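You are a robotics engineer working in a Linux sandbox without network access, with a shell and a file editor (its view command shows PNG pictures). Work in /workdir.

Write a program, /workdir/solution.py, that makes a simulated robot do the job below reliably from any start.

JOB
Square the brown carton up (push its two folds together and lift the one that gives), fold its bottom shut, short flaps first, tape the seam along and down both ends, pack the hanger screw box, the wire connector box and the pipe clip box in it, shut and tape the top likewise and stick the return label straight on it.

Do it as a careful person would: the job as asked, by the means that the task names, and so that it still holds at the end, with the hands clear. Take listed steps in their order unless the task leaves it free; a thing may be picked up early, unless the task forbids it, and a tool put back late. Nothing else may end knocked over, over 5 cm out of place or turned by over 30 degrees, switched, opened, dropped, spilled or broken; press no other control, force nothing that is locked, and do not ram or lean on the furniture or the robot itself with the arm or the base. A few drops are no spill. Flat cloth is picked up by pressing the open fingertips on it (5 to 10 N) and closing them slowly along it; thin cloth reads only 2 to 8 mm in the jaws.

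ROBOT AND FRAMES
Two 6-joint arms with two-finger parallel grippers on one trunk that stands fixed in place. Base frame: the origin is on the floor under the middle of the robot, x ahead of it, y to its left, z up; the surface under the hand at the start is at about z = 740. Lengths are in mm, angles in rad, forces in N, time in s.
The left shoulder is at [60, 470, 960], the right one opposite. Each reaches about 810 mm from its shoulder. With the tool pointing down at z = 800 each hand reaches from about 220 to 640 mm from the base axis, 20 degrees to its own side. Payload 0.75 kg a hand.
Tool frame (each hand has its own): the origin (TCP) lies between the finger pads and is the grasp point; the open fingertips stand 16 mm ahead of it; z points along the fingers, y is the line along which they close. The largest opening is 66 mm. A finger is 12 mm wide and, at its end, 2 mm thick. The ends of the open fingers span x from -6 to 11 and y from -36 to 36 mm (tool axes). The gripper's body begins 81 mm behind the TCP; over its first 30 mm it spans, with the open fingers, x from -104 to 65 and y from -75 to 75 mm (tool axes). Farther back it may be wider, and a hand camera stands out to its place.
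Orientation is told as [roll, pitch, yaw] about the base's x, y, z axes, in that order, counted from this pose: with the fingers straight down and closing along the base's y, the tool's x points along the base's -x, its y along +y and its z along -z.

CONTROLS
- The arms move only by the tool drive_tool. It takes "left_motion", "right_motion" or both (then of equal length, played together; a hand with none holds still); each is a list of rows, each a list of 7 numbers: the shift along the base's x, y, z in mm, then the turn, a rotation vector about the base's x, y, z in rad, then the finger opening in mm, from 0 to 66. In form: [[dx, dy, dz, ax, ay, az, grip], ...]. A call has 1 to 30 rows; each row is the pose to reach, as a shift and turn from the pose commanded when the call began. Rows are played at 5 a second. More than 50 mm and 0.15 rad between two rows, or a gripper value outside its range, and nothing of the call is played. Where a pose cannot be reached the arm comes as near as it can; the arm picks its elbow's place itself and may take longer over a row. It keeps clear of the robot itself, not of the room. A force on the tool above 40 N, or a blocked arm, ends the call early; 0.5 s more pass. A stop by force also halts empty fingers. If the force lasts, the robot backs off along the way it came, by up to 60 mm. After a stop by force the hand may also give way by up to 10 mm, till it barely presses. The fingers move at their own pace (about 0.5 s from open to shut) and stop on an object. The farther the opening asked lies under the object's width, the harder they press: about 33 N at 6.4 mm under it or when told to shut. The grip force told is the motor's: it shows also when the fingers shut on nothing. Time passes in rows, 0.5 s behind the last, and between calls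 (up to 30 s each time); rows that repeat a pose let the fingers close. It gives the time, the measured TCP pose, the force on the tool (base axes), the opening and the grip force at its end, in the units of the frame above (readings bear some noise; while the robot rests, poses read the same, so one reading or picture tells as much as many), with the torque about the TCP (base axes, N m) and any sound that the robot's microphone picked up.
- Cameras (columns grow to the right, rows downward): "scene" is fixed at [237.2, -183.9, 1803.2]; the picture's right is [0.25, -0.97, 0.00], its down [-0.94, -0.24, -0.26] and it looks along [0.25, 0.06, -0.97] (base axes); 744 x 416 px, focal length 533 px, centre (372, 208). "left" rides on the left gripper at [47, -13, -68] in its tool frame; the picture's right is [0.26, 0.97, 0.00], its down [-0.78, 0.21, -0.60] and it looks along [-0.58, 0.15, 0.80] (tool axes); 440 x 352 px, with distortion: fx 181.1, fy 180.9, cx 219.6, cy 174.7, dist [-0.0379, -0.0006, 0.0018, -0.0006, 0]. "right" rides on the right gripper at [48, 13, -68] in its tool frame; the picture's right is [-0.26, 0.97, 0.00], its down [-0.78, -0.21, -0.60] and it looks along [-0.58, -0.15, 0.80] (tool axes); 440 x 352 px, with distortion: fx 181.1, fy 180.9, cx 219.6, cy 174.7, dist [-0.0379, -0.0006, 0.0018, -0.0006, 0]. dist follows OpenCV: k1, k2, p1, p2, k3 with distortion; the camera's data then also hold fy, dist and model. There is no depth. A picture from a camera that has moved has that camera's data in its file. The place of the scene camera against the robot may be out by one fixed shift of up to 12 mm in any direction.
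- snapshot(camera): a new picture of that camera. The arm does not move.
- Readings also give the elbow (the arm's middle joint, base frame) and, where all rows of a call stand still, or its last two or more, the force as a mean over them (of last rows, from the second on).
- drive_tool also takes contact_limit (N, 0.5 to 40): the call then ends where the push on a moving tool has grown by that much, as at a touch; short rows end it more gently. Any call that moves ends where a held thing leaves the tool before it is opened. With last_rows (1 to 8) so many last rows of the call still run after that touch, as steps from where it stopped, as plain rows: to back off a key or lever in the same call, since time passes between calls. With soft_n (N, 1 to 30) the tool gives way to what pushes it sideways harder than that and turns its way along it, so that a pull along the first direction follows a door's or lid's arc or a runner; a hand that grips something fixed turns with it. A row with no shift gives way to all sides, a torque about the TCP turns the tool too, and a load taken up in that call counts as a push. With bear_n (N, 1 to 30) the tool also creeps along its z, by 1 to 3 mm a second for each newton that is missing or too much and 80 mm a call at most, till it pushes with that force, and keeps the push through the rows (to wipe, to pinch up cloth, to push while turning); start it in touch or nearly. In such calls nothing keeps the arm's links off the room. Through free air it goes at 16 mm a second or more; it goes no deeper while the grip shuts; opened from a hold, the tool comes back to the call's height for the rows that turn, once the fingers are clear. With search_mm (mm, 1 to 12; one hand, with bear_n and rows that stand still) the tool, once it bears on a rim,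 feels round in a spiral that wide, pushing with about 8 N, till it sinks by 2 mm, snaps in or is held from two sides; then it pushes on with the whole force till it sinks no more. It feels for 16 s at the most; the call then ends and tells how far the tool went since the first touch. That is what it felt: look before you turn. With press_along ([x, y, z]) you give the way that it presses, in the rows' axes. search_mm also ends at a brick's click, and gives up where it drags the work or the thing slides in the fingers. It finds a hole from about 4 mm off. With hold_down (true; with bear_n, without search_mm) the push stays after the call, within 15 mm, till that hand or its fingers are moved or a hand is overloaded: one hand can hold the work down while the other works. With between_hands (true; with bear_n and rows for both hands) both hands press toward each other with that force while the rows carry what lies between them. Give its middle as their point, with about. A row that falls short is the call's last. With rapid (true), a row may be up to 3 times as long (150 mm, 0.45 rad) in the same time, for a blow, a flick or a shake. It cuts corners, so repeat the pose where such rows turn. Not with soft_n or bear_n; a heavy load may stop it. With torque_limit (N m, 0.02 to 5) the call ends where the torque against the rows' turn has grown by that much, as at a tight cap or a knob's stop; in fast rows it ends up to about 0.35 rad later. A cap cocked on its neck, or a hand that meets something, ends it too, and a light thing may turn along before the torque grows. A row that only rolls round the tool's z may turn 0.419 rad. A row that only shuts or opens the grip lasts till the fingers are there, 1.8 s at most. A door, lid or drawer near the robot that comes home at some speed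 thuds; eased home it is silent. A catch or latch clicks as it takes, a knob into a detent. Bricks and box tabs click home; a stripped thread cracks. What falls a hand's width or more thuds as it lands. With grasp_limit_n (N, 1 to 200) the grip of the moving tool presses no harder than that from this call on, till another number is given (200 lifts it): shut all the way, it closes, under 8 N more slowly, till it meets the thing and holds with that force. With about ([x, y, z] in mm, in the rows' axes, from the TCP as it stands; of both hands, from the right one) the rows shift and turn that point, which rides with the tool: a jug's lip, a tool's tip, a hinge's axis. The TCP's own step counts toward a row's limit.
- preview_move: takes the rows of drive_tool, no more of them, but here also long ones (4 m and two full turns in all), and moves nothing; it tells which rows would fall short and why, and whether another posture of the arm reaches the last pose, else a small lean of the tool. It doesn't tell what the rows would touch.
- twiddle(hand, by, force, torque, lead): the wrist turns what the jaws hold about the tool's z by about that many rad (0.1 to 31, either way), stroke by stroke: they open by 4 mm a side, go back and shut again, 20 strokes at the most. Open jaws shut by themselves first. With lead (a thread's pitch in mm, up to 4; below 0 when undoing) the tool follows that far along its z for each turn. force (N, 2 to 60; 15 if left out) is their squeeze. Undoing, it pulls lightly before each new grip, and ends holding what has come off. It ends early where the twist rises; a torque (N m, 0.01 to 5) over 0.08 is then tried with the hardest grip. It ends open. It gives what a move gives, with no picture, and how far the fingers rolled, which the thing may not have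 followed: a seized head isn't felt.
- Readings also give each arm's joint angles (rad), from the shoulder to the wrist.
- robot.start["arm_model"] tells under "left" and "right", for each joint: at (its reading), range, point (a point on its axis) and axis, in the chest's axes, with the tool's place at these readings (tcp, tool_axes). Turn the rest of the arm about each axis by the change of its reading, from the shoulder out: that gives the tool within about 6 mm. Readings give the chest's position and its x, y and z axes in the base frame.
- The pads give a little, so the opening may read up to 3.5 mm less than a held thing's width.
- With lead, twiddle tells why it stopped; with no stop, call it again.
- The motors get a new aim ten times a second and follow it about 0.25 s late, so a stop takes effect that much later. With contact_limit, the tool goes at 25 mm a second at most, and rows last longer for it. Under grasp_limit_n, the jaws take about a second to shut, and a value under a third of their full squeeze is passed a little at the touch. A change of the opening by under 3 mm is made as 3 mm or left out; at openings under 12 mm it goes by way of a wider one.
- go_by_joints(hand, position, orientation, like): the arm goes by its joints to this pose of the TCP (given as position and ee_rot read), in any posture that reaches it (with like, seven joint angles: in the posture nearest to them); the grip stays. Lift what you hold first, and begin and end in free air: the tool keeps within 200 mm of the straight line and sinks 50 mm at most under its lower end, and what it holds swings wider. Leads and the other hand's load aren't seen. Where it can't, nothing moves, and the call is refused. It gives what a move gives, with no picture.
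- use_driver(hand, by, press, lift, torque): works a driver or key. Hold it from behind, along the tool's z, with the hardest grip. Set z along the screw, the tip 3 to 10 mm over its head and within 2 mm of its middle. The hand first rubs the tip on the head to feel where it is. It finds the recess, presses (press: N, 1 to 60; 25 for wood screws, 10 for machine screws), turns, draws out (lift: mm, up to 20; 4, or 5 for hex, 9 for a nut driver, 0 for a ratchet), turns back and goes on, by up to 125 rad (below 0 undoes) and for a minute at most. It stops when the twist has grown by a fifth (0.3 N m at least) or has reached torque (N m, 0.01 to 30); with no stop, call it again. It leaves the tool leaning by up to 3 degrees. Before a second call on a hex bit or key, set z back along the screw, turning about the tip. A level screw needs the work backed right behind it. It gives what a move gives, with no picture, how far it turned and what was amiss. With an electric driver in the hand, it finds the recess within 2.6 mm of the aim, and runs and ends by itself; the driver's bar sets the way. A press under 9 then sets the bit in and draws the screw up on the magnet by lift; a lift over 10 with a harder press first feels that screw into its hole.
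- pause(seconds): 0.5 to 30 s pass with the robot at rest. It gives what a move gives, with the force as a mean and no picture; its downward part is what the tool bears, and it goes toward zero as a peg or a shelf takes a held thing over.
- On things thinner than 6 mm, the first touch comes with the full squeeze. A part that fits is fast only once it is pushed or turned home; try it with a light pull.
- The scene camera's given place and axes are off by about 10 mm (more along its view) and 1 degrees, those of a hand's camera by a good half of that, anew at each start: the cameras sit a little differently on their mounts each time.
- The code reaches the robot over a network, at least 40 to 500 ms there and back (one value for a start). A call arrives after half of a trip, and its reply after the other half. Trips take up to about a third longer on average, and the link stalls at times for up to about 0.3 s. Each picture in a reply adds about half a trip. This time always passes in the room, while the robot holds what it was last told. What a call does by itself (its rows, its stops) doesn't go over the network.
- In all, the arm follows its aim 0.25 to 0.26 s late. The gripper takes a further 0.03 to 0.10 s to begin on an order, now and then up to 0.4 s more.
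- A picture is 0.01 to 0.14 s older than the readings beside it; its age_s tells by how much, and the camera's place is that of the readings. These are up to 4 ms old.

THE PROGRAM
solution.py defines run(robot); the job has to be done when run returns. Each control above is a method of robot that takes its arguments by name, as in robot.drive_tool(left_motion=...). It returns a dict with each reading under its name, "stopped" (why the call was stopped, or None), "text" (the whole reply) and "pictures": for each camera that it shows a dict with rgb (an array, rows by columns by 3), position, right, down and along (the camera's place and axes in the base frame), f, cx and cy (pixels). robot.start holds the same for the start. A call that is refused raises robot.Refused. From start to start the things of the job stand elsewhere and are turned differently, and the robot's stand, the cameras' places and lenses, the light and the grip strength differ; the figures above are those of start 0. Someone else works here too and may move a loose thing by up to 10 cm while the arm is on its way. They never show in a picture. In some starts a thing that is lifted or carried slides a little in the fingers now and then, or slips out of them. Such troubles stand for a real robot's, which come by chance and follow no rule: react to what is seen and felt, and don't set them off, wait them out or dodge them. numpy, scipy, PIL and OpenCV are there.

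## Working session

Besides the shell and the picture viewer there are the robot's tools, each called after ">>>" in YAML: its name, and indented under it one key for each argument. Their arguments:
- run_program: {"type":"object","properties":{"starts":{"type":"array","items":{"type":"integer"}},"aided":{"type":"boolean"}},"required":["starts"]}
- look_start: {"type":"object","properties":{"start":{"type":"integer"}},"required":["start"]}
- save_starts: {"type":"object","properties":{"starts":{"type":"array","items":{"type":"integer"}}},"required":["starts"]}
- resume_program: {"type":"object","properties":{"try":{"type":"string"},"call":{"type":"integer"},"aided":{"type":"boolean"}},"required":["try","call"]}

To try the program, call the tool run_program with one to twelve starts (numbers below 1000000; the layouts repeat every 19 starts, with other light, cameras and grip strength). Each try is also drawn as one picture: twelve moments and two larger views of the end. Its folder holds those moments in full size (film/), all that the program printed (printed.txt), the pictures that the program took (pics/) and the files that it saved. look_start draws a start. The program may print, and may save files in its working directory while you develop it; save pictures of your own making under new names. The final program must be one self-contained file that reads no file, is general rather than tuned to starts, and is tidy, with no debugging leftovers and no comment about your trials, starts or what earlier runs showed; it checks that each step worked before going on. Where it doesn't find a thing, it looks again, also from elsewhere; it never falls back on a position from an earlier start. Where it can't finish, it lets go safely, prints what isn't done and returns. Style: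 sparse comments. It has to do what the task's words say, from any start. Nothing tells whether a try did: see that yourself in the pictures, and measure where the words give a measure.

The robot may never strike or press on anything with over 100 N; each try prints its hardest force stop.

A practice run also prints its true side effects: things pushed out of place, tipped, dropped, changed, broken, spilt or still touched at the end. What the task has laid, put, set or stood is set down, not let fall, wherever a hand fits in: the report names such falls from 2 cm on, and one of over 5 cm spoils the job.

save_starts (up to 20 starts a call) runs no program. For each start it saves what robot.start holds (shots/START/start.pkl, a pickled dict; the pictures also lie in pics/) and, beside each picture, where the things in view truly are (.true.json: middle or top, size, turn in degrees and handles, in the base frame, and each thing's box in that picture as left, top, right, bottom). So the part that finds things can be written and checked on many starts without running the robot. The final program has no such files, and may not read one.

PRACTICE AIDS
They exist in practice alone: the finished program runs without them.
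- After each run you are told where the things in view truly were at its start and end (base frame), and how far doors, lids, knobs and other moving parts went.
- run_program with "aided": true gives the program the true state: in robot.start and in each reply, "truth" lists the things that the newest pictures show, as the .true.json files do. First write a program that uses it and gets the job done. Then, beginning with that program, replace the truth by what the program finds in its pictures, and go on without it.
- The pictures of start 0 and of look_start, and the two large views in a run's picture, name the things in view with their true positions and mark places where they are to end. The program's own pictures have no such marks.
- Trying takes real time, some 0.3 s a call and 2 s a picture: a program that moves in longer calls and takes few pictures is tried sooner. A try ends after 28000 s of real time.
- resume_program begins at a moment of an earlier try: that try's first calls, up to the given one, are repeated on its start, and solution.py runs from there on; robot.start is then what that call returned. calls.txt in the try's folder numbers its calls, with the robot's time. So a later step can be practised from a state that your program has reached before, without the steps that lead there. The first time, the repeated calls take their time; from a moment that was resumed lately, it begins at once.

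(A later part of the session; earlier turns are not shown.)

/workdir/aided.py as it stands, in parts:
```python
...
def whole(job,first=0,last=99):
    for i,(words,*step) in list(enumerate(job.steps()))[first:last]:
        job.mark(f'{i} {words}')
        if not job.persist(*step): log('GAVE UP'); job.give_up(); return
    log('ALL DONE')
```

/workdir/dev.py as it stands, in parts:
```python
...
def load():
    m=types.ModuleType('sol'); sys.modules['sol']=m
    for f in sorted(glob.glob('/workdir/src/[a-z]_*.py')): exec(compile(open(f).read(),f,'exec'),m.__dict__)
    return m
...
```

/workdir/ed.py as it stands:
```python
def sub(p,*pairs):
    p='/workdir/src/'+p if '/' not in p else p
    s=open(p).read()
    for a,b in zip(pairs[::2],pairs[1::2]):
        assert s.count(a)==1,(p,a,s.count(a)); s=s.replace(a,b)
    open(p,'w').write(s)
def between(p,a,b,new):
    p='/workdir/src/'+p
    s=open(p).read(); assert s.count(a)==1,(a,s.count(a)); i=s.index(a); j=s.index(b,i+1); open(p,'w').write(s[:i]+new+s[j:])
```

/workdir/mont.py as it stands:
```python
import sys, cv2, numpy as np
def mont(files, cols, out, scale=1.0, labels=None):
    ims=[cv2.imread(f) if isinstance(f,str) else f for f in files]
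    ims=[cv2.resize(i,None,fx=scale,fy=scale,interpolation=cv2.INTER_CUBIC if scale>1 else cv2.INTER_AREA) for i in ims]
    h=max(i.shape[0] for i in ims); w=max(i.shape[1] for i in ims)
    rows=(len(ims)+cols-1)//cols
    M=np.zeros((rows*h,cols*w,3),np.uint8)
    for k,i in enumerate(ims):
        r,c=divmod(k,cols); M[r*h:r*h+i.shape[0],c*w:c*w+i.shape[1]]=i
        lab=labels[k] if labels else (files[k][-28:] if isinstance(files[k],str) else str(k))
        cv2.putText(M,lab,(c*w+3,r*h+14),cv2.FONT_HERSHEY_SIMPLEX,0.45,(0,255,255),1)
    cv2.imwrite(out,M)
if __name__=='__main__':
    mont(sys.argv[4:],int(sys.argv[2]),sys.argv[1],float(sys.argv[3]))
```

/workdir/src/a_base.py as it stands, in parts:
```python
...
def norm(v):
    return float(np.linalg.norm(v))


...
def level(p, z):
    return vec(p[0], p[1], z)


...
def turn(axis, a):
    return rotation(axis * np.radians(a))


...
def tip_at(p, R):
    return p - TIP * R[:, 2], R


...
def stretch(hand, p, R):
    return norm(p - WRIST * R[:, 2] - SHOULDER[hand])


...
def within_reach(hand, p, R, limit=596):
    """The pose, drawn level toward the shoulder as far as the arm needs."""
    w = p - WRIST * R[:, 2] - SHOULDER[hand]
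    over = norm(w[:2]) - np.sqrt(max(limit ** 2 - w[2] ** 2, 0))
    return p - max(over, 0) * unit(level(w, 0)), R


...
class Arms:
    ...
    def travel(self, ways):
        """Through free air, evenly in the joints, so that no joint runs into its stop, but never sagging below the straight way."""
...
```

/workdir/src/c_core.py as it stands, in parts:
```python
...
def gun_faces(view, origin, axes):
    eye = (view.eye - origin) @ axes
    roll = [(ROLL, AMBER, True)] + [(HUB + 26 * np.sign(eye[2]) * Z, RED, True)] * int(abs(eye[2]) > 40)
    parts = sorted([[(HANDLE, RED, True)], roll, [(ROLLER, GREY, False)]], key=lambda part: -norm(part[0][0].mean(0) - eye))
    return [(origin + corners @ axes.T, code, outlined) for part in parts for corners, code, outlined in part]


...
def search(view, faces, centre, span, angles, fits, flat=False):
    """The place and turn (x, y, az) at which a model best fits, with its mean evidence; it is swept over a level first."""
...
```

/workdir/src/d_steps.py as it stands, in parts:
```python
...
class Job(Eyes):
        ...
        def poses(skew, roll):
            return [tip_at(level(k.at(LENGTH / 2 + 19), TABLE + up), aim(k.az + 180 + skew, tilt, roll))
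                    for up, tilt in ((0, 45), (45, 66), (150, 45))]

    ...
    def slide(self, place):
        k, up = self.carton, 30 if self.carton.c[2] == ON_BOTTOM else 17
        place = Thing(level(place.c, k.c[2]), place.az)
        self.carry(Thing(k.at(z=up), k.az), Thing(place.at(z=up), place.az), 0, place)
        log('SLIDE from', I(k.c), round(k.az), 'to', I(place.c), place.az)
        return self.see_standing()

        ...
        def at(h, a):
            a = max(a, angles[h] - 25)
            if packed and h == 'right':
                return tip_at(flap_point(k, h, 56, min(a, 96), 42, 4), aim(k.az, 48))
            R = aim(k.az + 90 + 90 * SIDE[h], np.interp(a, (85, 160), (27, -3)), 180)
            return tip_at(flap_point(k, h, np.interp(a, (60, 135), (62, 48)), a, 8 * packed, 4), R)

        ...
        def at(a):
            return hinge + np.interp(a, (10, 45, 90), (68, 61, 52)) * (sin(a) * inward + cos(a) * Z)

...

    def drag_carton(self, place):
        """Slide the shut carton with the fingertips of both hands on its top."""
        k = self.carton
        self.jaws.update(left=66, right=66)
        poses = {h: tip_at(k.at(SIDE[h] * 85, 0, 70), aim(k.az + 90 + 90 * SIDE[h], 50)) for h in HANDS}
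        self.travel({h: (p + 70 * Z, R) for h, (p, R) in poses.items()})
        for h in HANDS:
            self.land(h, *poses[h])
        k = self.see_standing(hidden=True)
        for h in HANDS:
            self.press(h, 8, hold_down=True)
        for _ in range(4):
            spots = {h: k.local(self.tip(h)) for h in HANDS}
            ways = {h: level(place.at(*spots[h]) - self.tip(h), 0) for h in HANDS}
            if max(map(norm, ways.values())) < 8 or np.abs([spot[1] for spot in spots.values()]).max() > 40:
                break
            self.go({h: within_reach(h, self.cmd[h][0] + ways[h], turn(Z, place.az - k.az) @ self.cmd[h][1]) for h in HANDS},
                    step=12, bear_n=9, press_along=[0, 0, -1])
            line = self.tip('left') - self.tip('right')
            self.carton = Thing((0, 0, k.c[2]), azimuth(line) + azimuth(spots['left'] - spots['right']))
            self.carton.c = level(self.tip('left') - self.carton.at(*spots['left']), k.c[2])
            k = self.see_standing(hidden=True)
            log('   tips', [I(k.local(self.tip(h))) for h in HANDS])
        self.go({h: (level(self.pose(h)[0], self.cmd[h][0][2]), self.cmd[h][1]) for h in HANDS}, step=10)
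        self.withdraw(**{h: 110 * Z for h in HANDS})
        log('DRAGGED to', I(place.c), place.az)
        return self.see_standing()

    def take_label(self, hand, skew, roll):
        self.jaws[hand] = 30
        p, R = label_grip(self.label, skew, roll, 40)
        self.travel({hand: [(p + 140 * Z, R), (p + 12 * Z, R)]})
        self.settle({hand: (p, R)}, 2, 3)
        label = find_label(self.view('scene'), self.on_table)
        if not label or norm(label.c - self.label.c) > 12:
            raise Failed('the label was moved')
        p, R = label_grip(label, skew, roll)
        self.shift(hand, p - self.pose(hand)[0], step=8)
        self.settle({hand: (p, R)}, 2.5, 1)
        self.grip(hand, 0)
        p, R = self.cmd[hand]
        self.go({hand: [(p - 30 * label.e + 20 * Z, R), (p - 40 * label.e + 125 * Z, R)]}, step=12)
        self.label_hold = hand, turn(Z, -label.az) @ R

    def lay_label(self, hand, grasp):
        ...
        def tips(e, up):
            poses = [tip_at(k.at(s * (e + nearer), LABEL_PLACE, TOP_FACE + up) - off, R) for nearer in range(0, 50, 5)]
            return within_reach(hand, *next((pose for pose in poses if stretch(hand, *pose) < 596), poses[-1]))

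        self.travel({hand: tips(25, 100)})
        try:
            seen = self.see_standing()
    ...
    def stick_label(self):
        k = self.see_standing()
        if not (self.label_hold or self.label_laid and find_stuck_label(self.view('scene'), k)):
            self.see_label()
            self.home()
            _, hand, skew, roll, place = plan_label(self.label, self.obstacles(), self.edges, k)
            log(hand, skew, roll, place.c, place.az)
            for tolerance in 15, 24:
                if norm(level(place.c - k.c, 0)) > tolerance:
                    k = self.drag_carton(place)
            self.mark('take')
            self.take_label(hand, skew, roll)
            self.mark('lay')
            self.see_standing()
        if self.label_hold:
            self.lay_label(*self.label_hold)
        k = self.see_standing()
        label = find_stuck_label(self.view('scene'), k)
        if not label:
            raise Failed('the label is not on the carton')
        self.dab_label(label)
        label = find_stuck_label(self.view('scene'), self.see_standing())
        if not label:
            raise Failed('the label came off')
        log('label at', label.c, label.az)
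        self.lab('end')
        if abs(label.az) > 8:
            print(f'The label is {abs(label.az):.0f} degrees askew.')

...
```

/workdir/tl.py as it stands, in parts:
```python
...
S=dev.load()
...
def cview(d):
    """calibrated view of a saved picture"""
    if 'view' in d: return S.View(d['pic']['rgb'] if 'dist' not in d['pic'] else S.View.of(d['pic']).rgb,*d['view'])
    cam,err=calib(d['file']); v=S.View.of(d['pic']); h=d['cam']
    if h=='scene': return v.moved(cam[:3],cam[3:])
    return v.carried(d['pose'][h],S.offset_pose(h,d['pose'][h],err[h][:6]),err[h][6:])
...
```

```bash
cd /workdir; grep -v "^#" runs/138_start91/log.txt | sed 's/holder.*//; s/carton (.*//' | cut -c1-130 | awk '/\(\(152/{p=1} /\(\(245/{print; p=0} p' | grep -v "held share"; sed -n '/tape -1/,$p' runs/138_start91/log.txt | cut -c1-170 | head -70
```

```text
   ((152, 13, 9), []) est (144,-4,23) true (162,12,1) slope 15 
   ((-1,), []) est (149,17,20) true (160,9,-1) slope 16 
   ((150, 44, 4), []) est (150,-5,42) true (159,-12,20) slope 11 
   ((-1,), []) est (148,-7,40) true (159,-12,20) slope 11 
   ((146, 44, 4), []) est (147,-8,41) true (159,-11,21) slope 11 
   ((0,), ['rip']) est (130,1,43) true (141,-3,24) slope 10 
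   ((56,), ['rip']) est (130,3,54) true (141,-1,34) slope 11 
   ((38,), ['rip']) est (130,3,40) true (141,-2,20) slope 12 
   ((20,), ['rip', 'rip, snap, rip']) est (130,3,19) true (142,-2,-1) slope 12 
   ((115, 45, 60), ['snap']) est (117,-15,41) true (141,-22,40) slope 67 
   ((245, 140, 70), []) est (241,-16,138) true (266,-21,141) slope 77 
   ((152, 23, 9), ['rip']) est (146,-6,27) true (156,-2,15) slope 13 
   ((-1,), []) est (146,3,22) true (157,-1,15) slope 13 
   ((150, 44, 4), []) est (150,-7,44) true (159,-12,36) slope 9 
   ((-1,), []) est (151,-6,43) true (159,-12,36) slope 9 
   ((146, 44, 4), []) est (147,-6,44) true (155,-9,39) slope 8 
   ((0,), ['rip']) est (133,5,44) true (140,-2,39) slope 8 
   ((56,), ['rip']) est (132,3,49) true (140,-4,43) slope 9 
   ((38,), ['rip']) est (132,2,44) true (140,-6,37) slope 9 
   ((20,), ['rip', 'rip']) est (133,0,19) true (140,-7,14) slope 9 
   ((119, 46, 60), ['snap, rip, snap']) est (121,-14,41) true (138,-17,46) slope 67 
   ((245, 140, 70), []) est (236,-15,130) true (250,-16,138) slope 76 
   tape -1 [53 51 50 51 50 49 48 48 46 46 43 43 26 24 21 21]
   tape -1 [64 63 63 63 63 63 63 63 64 64 65 66 39 37 38 40]
#735 L(291,468,1083) lag(-4,1,4) F(-1,-0,-6) g66 R(260,-570,1084) lag(3,-6,12) F(1,-1,-6) g66
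[]
== 9 stick the label on @call 735 pics 162 clock 1230 real 409 cpu 9
  standing (400,13,793) 90 moved (0,-1) err ? l96 r95 f91 b91 []
   share 0.79 [642.5 -59.5 -22.1]
#738 L(291,469,1084) lag(-1,1,6) F(1,0,-3) g66 R(260,-570,1085) lag(0,-0,5) F(0,1,-6) g66
left -15 -90 [ 380. -190.    0.] 90
#739 L(395,114,935) lag(8,-1,12) F(-7,5,1) g66 R(394,-88,935) lag(2,12,0) F(-7,-5,1) g66
#740 L(397,111,906) lag(3,-1,4) F(2,-1,4) g66
#741 L(401,110,873) lag(2,-1,4) F(0,-0,5) g66
#742 R(398,-85,908) lag(1,1,2) F(2,0,3) g66
#743 R(401,-84,872) lag(2,1,4) F(1,0,3) g66
  standing (401,11,793) 90 moved (1,-2) err (3,-1,1) l96/98 r95/90 f91/90 b91/90 [88.1]
#745 L(403,107,860) lag(-1,2,17) F(-2,2,12) g66 bear8
#746 L(403,107,860) lag(-1,2,0) F(-0,1,11) g66 bear8
#747 R(404,-83,861) lag(-1,-1,14) F(-5,-2,10) g66 bear8
#748 R(404,-83,861) lag(-0,-1,0) F(-4,-2,11) g66 bear8
#749 L(381,-92,860) lag(-1,1,-0) F(-6,8,11) g66 R(384,-287,803) lag(-1,3,58) F(1,2,3) g66 bear9
fit -95
  standing (380,-188,793) 91 moved (0,0) err (-18,-200,1) l96/98 r95/90 f91/90 b91/90 [88.1]
Trouble: the carton is not where it stood.

#751 L(379,-72,982) lag(-0,0,38) F(1,-0,-6) g66 R(379,-302,1008) lag(10,-9,6) F(1,1,-6) g66
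#752 L(293,468,1081) lag(-4,-2,6) F(7,1,3) g66 R(260,-570,1084) lag(3,-5,16) F(2,-1,-4) g66
  standing (400,12,793) 90 moved (20,201) err ? l96 r95 f91 b91 []
   share 0.78 [642.3 -59.5 -22.3]
#757 L(290,470,1083) lag(-0,-0,7) F(2,0,-4) g66 R(260,-569,1085) lag(0,-2,6) F(0,-1,-3) g66
left -15 -90 [ 380. -190.    0.] 90
#758 L(397,114,935) lag(5,-2,12) F(-8,7,-0) g66 R(394,-89,937) lag(1,12,-2) F(-7,-6,1) g66
#759 L(400,111,907) lag(0,-1,2) F(2,-0,5) g66
#760 L(399,110,873) lag(1,-2,2) F(2,-1,4) g66
#761 R(396,-87,908) lag(3,3,2) F(1,1,3) g66
#762 R(400,-85,870) lag(5,3,6) F(-5,-3,3) g66
  standing (401,19,793) 90 moved (1,6) err (3,7,1) l96/98 r95/90 f91/90 b91/90 [88.1]
#764 L(401,107,860) lag(-1,1,15) F(1,-0,11) g66 bear8
#765 L(401,107,860) lag(-2,1,0) F(0,1,11) g66 bear8
#766 R(403,-82,860) lag(2,-0,14) F(-3,-2,10) g66 bear8
#767 R(404,-82,860) lag(2,-1,0) F(-5,-4,11) g66 bear8
#768 L(377,-100,859) lag(1,1,2) F(-7,8,10) g66 R(383,-294,800) lag(1,3,61) F(1,1,3) g66 bear9
fit -24
  standing (379,-189,793) 92 moved (0,0) err (-19,-201,2) l96/98 r95/90 f91/90 b91/90 [88.1]
Trouble: the carton is not where it stood.

#770 L(378,-81,986) lag(-2,0,34) F(-0,-0,-7) g66 R(379,-313,1010) lag(9,-6,5) F(1,1,-5) g66
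#771 L(295,470,1083) lag(-7,-3,4) F(7,-0,4) g66 R(261,-569,1087) lag(2,-6,13) F(4,-1,-1) g66
  standing (400,17,793) 89 moved (21,206) err ? l96 r95 f91 b91 []
   share 0.78 [642.3 -59.5 -22.3]
#776 L(292,471,1085) lag(-2,-1,5) F(5,-0,1) g66 R(260,-570,1087) lag(0,-1,4) F(-1,1,-1) g66
left -15 -90 [ 380. -190.    0.] 90
#777 L(399,118,935) lag(4,-1,12) F(-8,5,1) g66 R(392,-83,935) lag(1,11,0) F(-7,-5,1) g66
#778 L(402,115,907) lag(-1,-1,2) F(2,-1,4) g66
#779 L(401,114,874) lag(-0,-1,2) F(2,-1,3) g66
#780 R(397,-82,906) lag(1,2,4) F(0,1,4) g66
#781 R(398,-79,872) lag(2,1,5) F(-1,-2,4) g66
  standing (401,23,793) 89 moved (1,6) err (3,7,0) l96/98 r95/90 f91/90 b91/90 [88.1]
#783 L(403,111,860) lag(-3,2,15) F(0,0,12) g66 bear8
#784 L(403,111,860) lag(-2,2,0) F(2,-0,11) g66 bear8
#785 R(402,-77,861) lag(-1,-3,16) F(-2,-2,10) g66 bear8
#786 R(403,-77,861) lag(-1,-3,-0) F(-3,-1,10) g66 bear8
#787 L(378,-99,856) lag(-2,-0,4) F(-8,10,10) g66 R(383,-293,799) lag(-0,0,62) F(-1,0,3) g66 bear9
fit -327
  standing (379,-187,793) 90 moved (0,0) err (-19,-203,2) l96/98 r95/90 f91/90 b91/90 [88.1]
Trouble: the carton is not where it stood.

#789 L(375,-80,986) lag(2,1,34) F(1,-2,-5) g66 R(381,-311,1012) lag(7,-6,2) F(1,1,-7) g66
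#790 L(292,468,1085) lag(-4,-1,2) F(7,-1,3) g66 R(262,-570,1086) lag(1,-6,14) F(3,-1,-2) g66
  standing (398,20,793) 89 moved (19,207) err ? l96 r95 f91 b91 []
   share 0.78 [642.1 -59.6 -22.3]
```

```bash
cd /workdir; cat > /tmp/e1.py <<'EOF'
from ed import *
D='d_steps.py'
between(D,"    def drag_carton(self, place):","    def take_label(self","")
sub(D,"""            for tolerance in 15, 24:
                if norm(level(place.c - k.c, 0)) > tolerance:
                    k = self.drag_carton(place)
""","""            # The fingers cannot draw the heavy carton toward the robot, so only a miss to the side is made good.
            for _ in range(2):
                if abs(place.c[1] - k.c[1]) > 20 or place.c[0] > k.c[0] + 20:
                    k = self.slide(place)
""",
"""            poses = [tip_at(k.at(s * (e + nearer), LABEL_PLACE, TOP_FACE + up) - off, R) for nearer in range(0, 50, 5)]
            return within_reach(hand, *next((pose for pose in poses if stretch(hand, *pose) < 596), poses[-1]))

        self.travel({hand: tips(25, 100)})
""","""            return within_reach(hand, *tip_at(k.at(s * (e + nearer), LABEL_PLACE, TOP_FACE + up) - off, R))

        nearer = next((e for e in range(0, 45, 5) if stretch(hand, *tip_at(k.at(s * (25 + e), LABEL_PLACE, TOP_FACE + 78), R)) < 594), 45)
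        log('nearer', nearer)
        self.travel({hand: tips(25, 100)})
""")
EOF
PYTHONPATH=.:$PYTHONPATH python3 /tmp/e1.py; cat > cfg.py <<'EOF'
exec(open('/workdir/aided.py').read())
def main(s):
    whole(s,int(s.stepname[0]) if s.stepname[:1].isdigit() else 0)
EOF
grep -n "red tape gun" runs/134_start85/printed.txt | head -2; python3 - <<'EOF'
import pickle,glob
for run in ('134_start85','135_start98'):
    for f in sorted(glob.glob(f'/workdir/runs/{run}/p/*.pkl'))[-3:]:
        d=pickle.load(open(f,'rb'))
        for t in d['truth'] or []:
            if 'gun' in t['name']: print(f[-30:],t)
EOF
```

```text
s/134_start85/p/0737_right.pkl {'name': 'red tape gun', 'centre': [601.0, -433.0, 767.0], 'size': [307.0, 125.0, 58.0], 'yaw': -38.0, 'tilt': 176, 'foot_top_z': [727.0, 808.0], 'handles': [[538.0, -363.0, 761.0]]}
s/134_start85/p/0739_right.pkl {'name': 'red tape gun', 'centre': [601.0, -433.0, 767.0], 'size': [307.0, 125.0, 58.0], 'yaw': -38.0, 'tilt': 176, 'foot_top_z': [727.0, 808.0], 'handles': [[538.0, -363.0, 761.0]]}
```

```bash
cd /workdir; cat > /tmp/t.py <<'EOF'
from tl import *
import time
def fit(view,side,angles):
    return S.search(view, lambda view, x,y,az: S.gun_faces(view, S.vec(x,y,769),S.turn(S.Z,az)*(1,side,side)), S.vec(420, -620, 790), 900, angles, lambda p: p[..., 1] < -200)
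S.log=lambda *a:0
for run in ('134_start85','135_start98','135_start88','135_start97','134_start79','135_start92'):
    n=0
    for f in sorted(glob.glob(f'/workdir/runs/{run}/p/*_right.pkl'))[::-1]:
        d=pickle.load(open(f,'rb'))
        if not {'hover_over_gun','see_gun'}&set(d['who']): continue
        n+=1
        if n>5: break
        d=load(f); v=cview(d); t=d['T'].get('red tape gun'); t0=time.time()
        r=[fit(v,1,range(-60,61,6)),fit(v,1,range(-180,180,6)),fit(v,-1,range(-180,180,6))]
        print(f[-26:-10],d['who'][-4][:5],t and (t['handles'][0][:2],t['yaw'],t['tilt']),*['%.2f %s'%(s,np.rint(x)) for s,x in r],'%.1f'%(time.time()-t0))
EOF
PYTHONPATH=.:$PYTHONPATH python3 /tmp/t.py
```

```text
4_start85/p/0741 take_ None 0.00 [ -30. -203.   12.] 0.76 [ 533. -364.  144.] 0.76 [ 533. -365.  145.] 2.9
4_start85/p/0739 take_ ([538.0, -363.0], -38.0, 176) 0.15 [ 538. -375.  -51.] 0.20 [ 758. -445.  176.] 0.29 [ 546. -368.  -36.] 3.0
4_start85/p/0737 take_ ([538.0, -363.0], -38.0, 176) 0.00 [ -30. -314.   42.] 0.00 [ 180. -305.  156.] 0.00 [ 105. -380.  114.] 3.0
4_start85/p/0735 tape ([538.0, -363.0], -38.0, 176) 0.00 [ -30. -314.   42.] 0.00 [ 180. -305.  156.] 0.00 [ 207. -248.  156.] 3.0
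4_start85/p/0704 take_ None 0.00 [ -30. -203.   12.] 0.69 [ 530. -367.  147.] 0.70 [ 533. -365.  144.] 3.1
5_start98/p/0772 take_ None 0.00 [ -30. -314.   42.] 0.00 [ 180. -305.  156.] 0.00 [ 207. -248.  156.] 3.0
5_start98/p/0770 take_ None 0.00 [ -30. -314.   42.] 0.30 [ 676. -400.  -91.] 0.35 [ 678. -401.  -71.] 3.1
5_start98/p/0768 take_ None 0.00 [ -30. -314.   42.] 0.00 [ 180. -305.  156.] 0.00 [ 207. -248.  156.] 3.0
5_start98/p/0766 tape ([684.0, -391.0], -74.0, 176) 0.00 [ -30. -314.   42.] 0.00 [ 180. -305.  156.] 0.00 [ 207. -248.  156.] 3.0
5_start98/p/0735 take_ None 0.00 [ -30. -314.   42.] 0.00 [ -30. -380.   66.] 0.00 [  -9. -416.   84.] 3.0
5_start88/p/0680 put_g ([400.0, -736.0], 11.0, 0) 0.72 [ 402. -734.   13.] 0.72 [ 402. -734.   13.] 0.40 [ 400. -727.   31.] 3.1
5_start88/p/0562 tape ([400.0, -736.0], 11.0, 0) 0.72 [ 402. -734.   13.] 0.72 [ 402. -734.   13.] 0.42 [ 400. -730.   32.] 3.0
5_start88/p/0380 put_g ([400.0, -736.0], 11.0, 0) 0.71 [ 402. -734.   13.] 0.71 [ 401. -734.   13.] 0.40 [ 399. -728.   31.] 3.1
5_start88/p/0266 tape ([405.0, -729.0], 10.0, 0) 0.73 [ 407. -728.   11.] 0.73 [ 407. -728.   11.] 0.42 [ 405. -724.   31.] 3.0
5_start88/p/0031 clear ([405.0, -729.0], 10.0, 0) 0.75 [ 407. -728.   12.] 0.75 [ 407. -728.   12.] 0.51 [ 405. -722.   30.] 3.2
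5_start97/p/1047 put_g ([431.0, -665.0], 22.0, 0) 0.57 [ 427. -672.   22.] 0.57 [ 427. -672.   22.] 0.30 [ 423. -664.   39.] 3.4
5_start97/p/1045 slide ([431.0, -665.0], 22.0, 0) 0.69 [ 426. -671.   23.] 0.69 [ 426. -671.   23.] 0.46 [ 423. -665.   40.] 3.1
5_start97/p/1043 put_g ([431.0, -665.0], 22.0, 0) 0.36 [ 427. -671.   22.] 0.36 [ 427. -671.   22.] 0.20 [ 421. -661.   38.] 3.0
5_start97/p/1034 put_g ([433.0, -743.0], 43.0, 0) 0.56 [ 425. -747.   43.] 0.56 [ 425. -747.   43.] 0.30 [ 419. -742.   61.] 3.1
5_start97/p/1032 put_g ([433.0, -743.0], 43.0, 0) 0.52 [ 424. -747.   43.] 0.52 [ 424. -747.   43.] 0.34 [ 422. -745.   63.] 3.3
4_start79/p/0710 put_g ([446.0, -834.0], 22.0, 0) 0.65 [ 449. -832.   22.] 0.65 [ 449. -832.   22.] 0.33 [ 446. -825.   40.] 3.1
4_start79/p/0589 tape ([435.0, -840.0], 22.0, 0) 0.65 [ 439. -838.   23.] 0.65 [ 439. -838.   23.] 0.40 [ 436. -832.   41.] 3.2
4_start79/p/0386 put_g ([435.0, -840.0], 22.0, 0) 0.62 [ 439. -838.   23.] 0.62 [ 439. -838.   23.] 0.35 [ 434. -830.   40.] 3.2
4_start79/p/0275 tape ([445.0, -833.0], 19.0, 0) 0.68 [ 451. -831.   20.] 0.68 [ 451. -831.   20.] 0.42 [ 447. -825.   39.] 3.1
4_start79/p/0049 clear ([445.0, -833.0], 19.0, 0) 0.77 [ 451. -828.   20.] 0.77 [ 451. -828.   20.] 0.58 [ 448. -823.   39.] 3.0
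5_start92/p/0692 put_g ([354.0, -732.0], 11.0, 0) 0.64 [ 373. -726.   13.] 0.64 [ 373. -726.   13.] 0.36 [ 370. -717.   31.] 3.1
5_start92/p/0574 tape ([364.0, -732.0], 12.0, 0) 0.70 [ 383. -726.   13.] 0.70 [ 383. -726.   13.] 0.43 [ 380. -718.   31.] 3.1
5_start92/p/0385 put_g ([364.0, -732.0], 12.0, 0) 0.69 [ 383. -726.   14.] 0.69 [ 383. -726.   14.] 0.39 [ 381. -719.   32.] 3.1
5_start92/p/0269 tape ([353.0, -823.0], 13.0, 0) 0.69 [ 374. -817.   15.] 0.69 [ 374. -817.   15.] 0.43 [ 371. -812.   33.] 3.2
5_start92/p/0063 make_ ([353.0, -823.0], 13.0, 0) 0.69 [ 373. -817.   15.] 0.69 [ 373. -817.   15.] 0.43 [ 371. -811.   34.] 3.2
```

```bash
cd /workdir; cat > cfg.py <<'EOF'
exec(open('/workdir/aided.py').read())
def main(s):
    s.watch=1
    whole(s,int(s.stepname[0]) if s.stepname[:1].isdigit() else 0)
EOF
python3 -c "import dev; dev.load()"; cat sm.sh
```

```text
#!/bin/bash
# sm.sh N: step summary of all starts of a run
for r in $(ls -d /workdir/runs/$1_start* | sort -V); do echo -n "${r##*/}: "; grep '^== [0-9e]\|Trouble\|GAVE\|ALL DONE\|^Some\|^The ' $r/log.txt | sed -E 's/^== ([0-9]|end) .*@call ([0-9]+).*/[\1@\2]/; s/Trouble: //' | tr '\n' ' ' | cut -c1-${2:-600}; echo; done
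```

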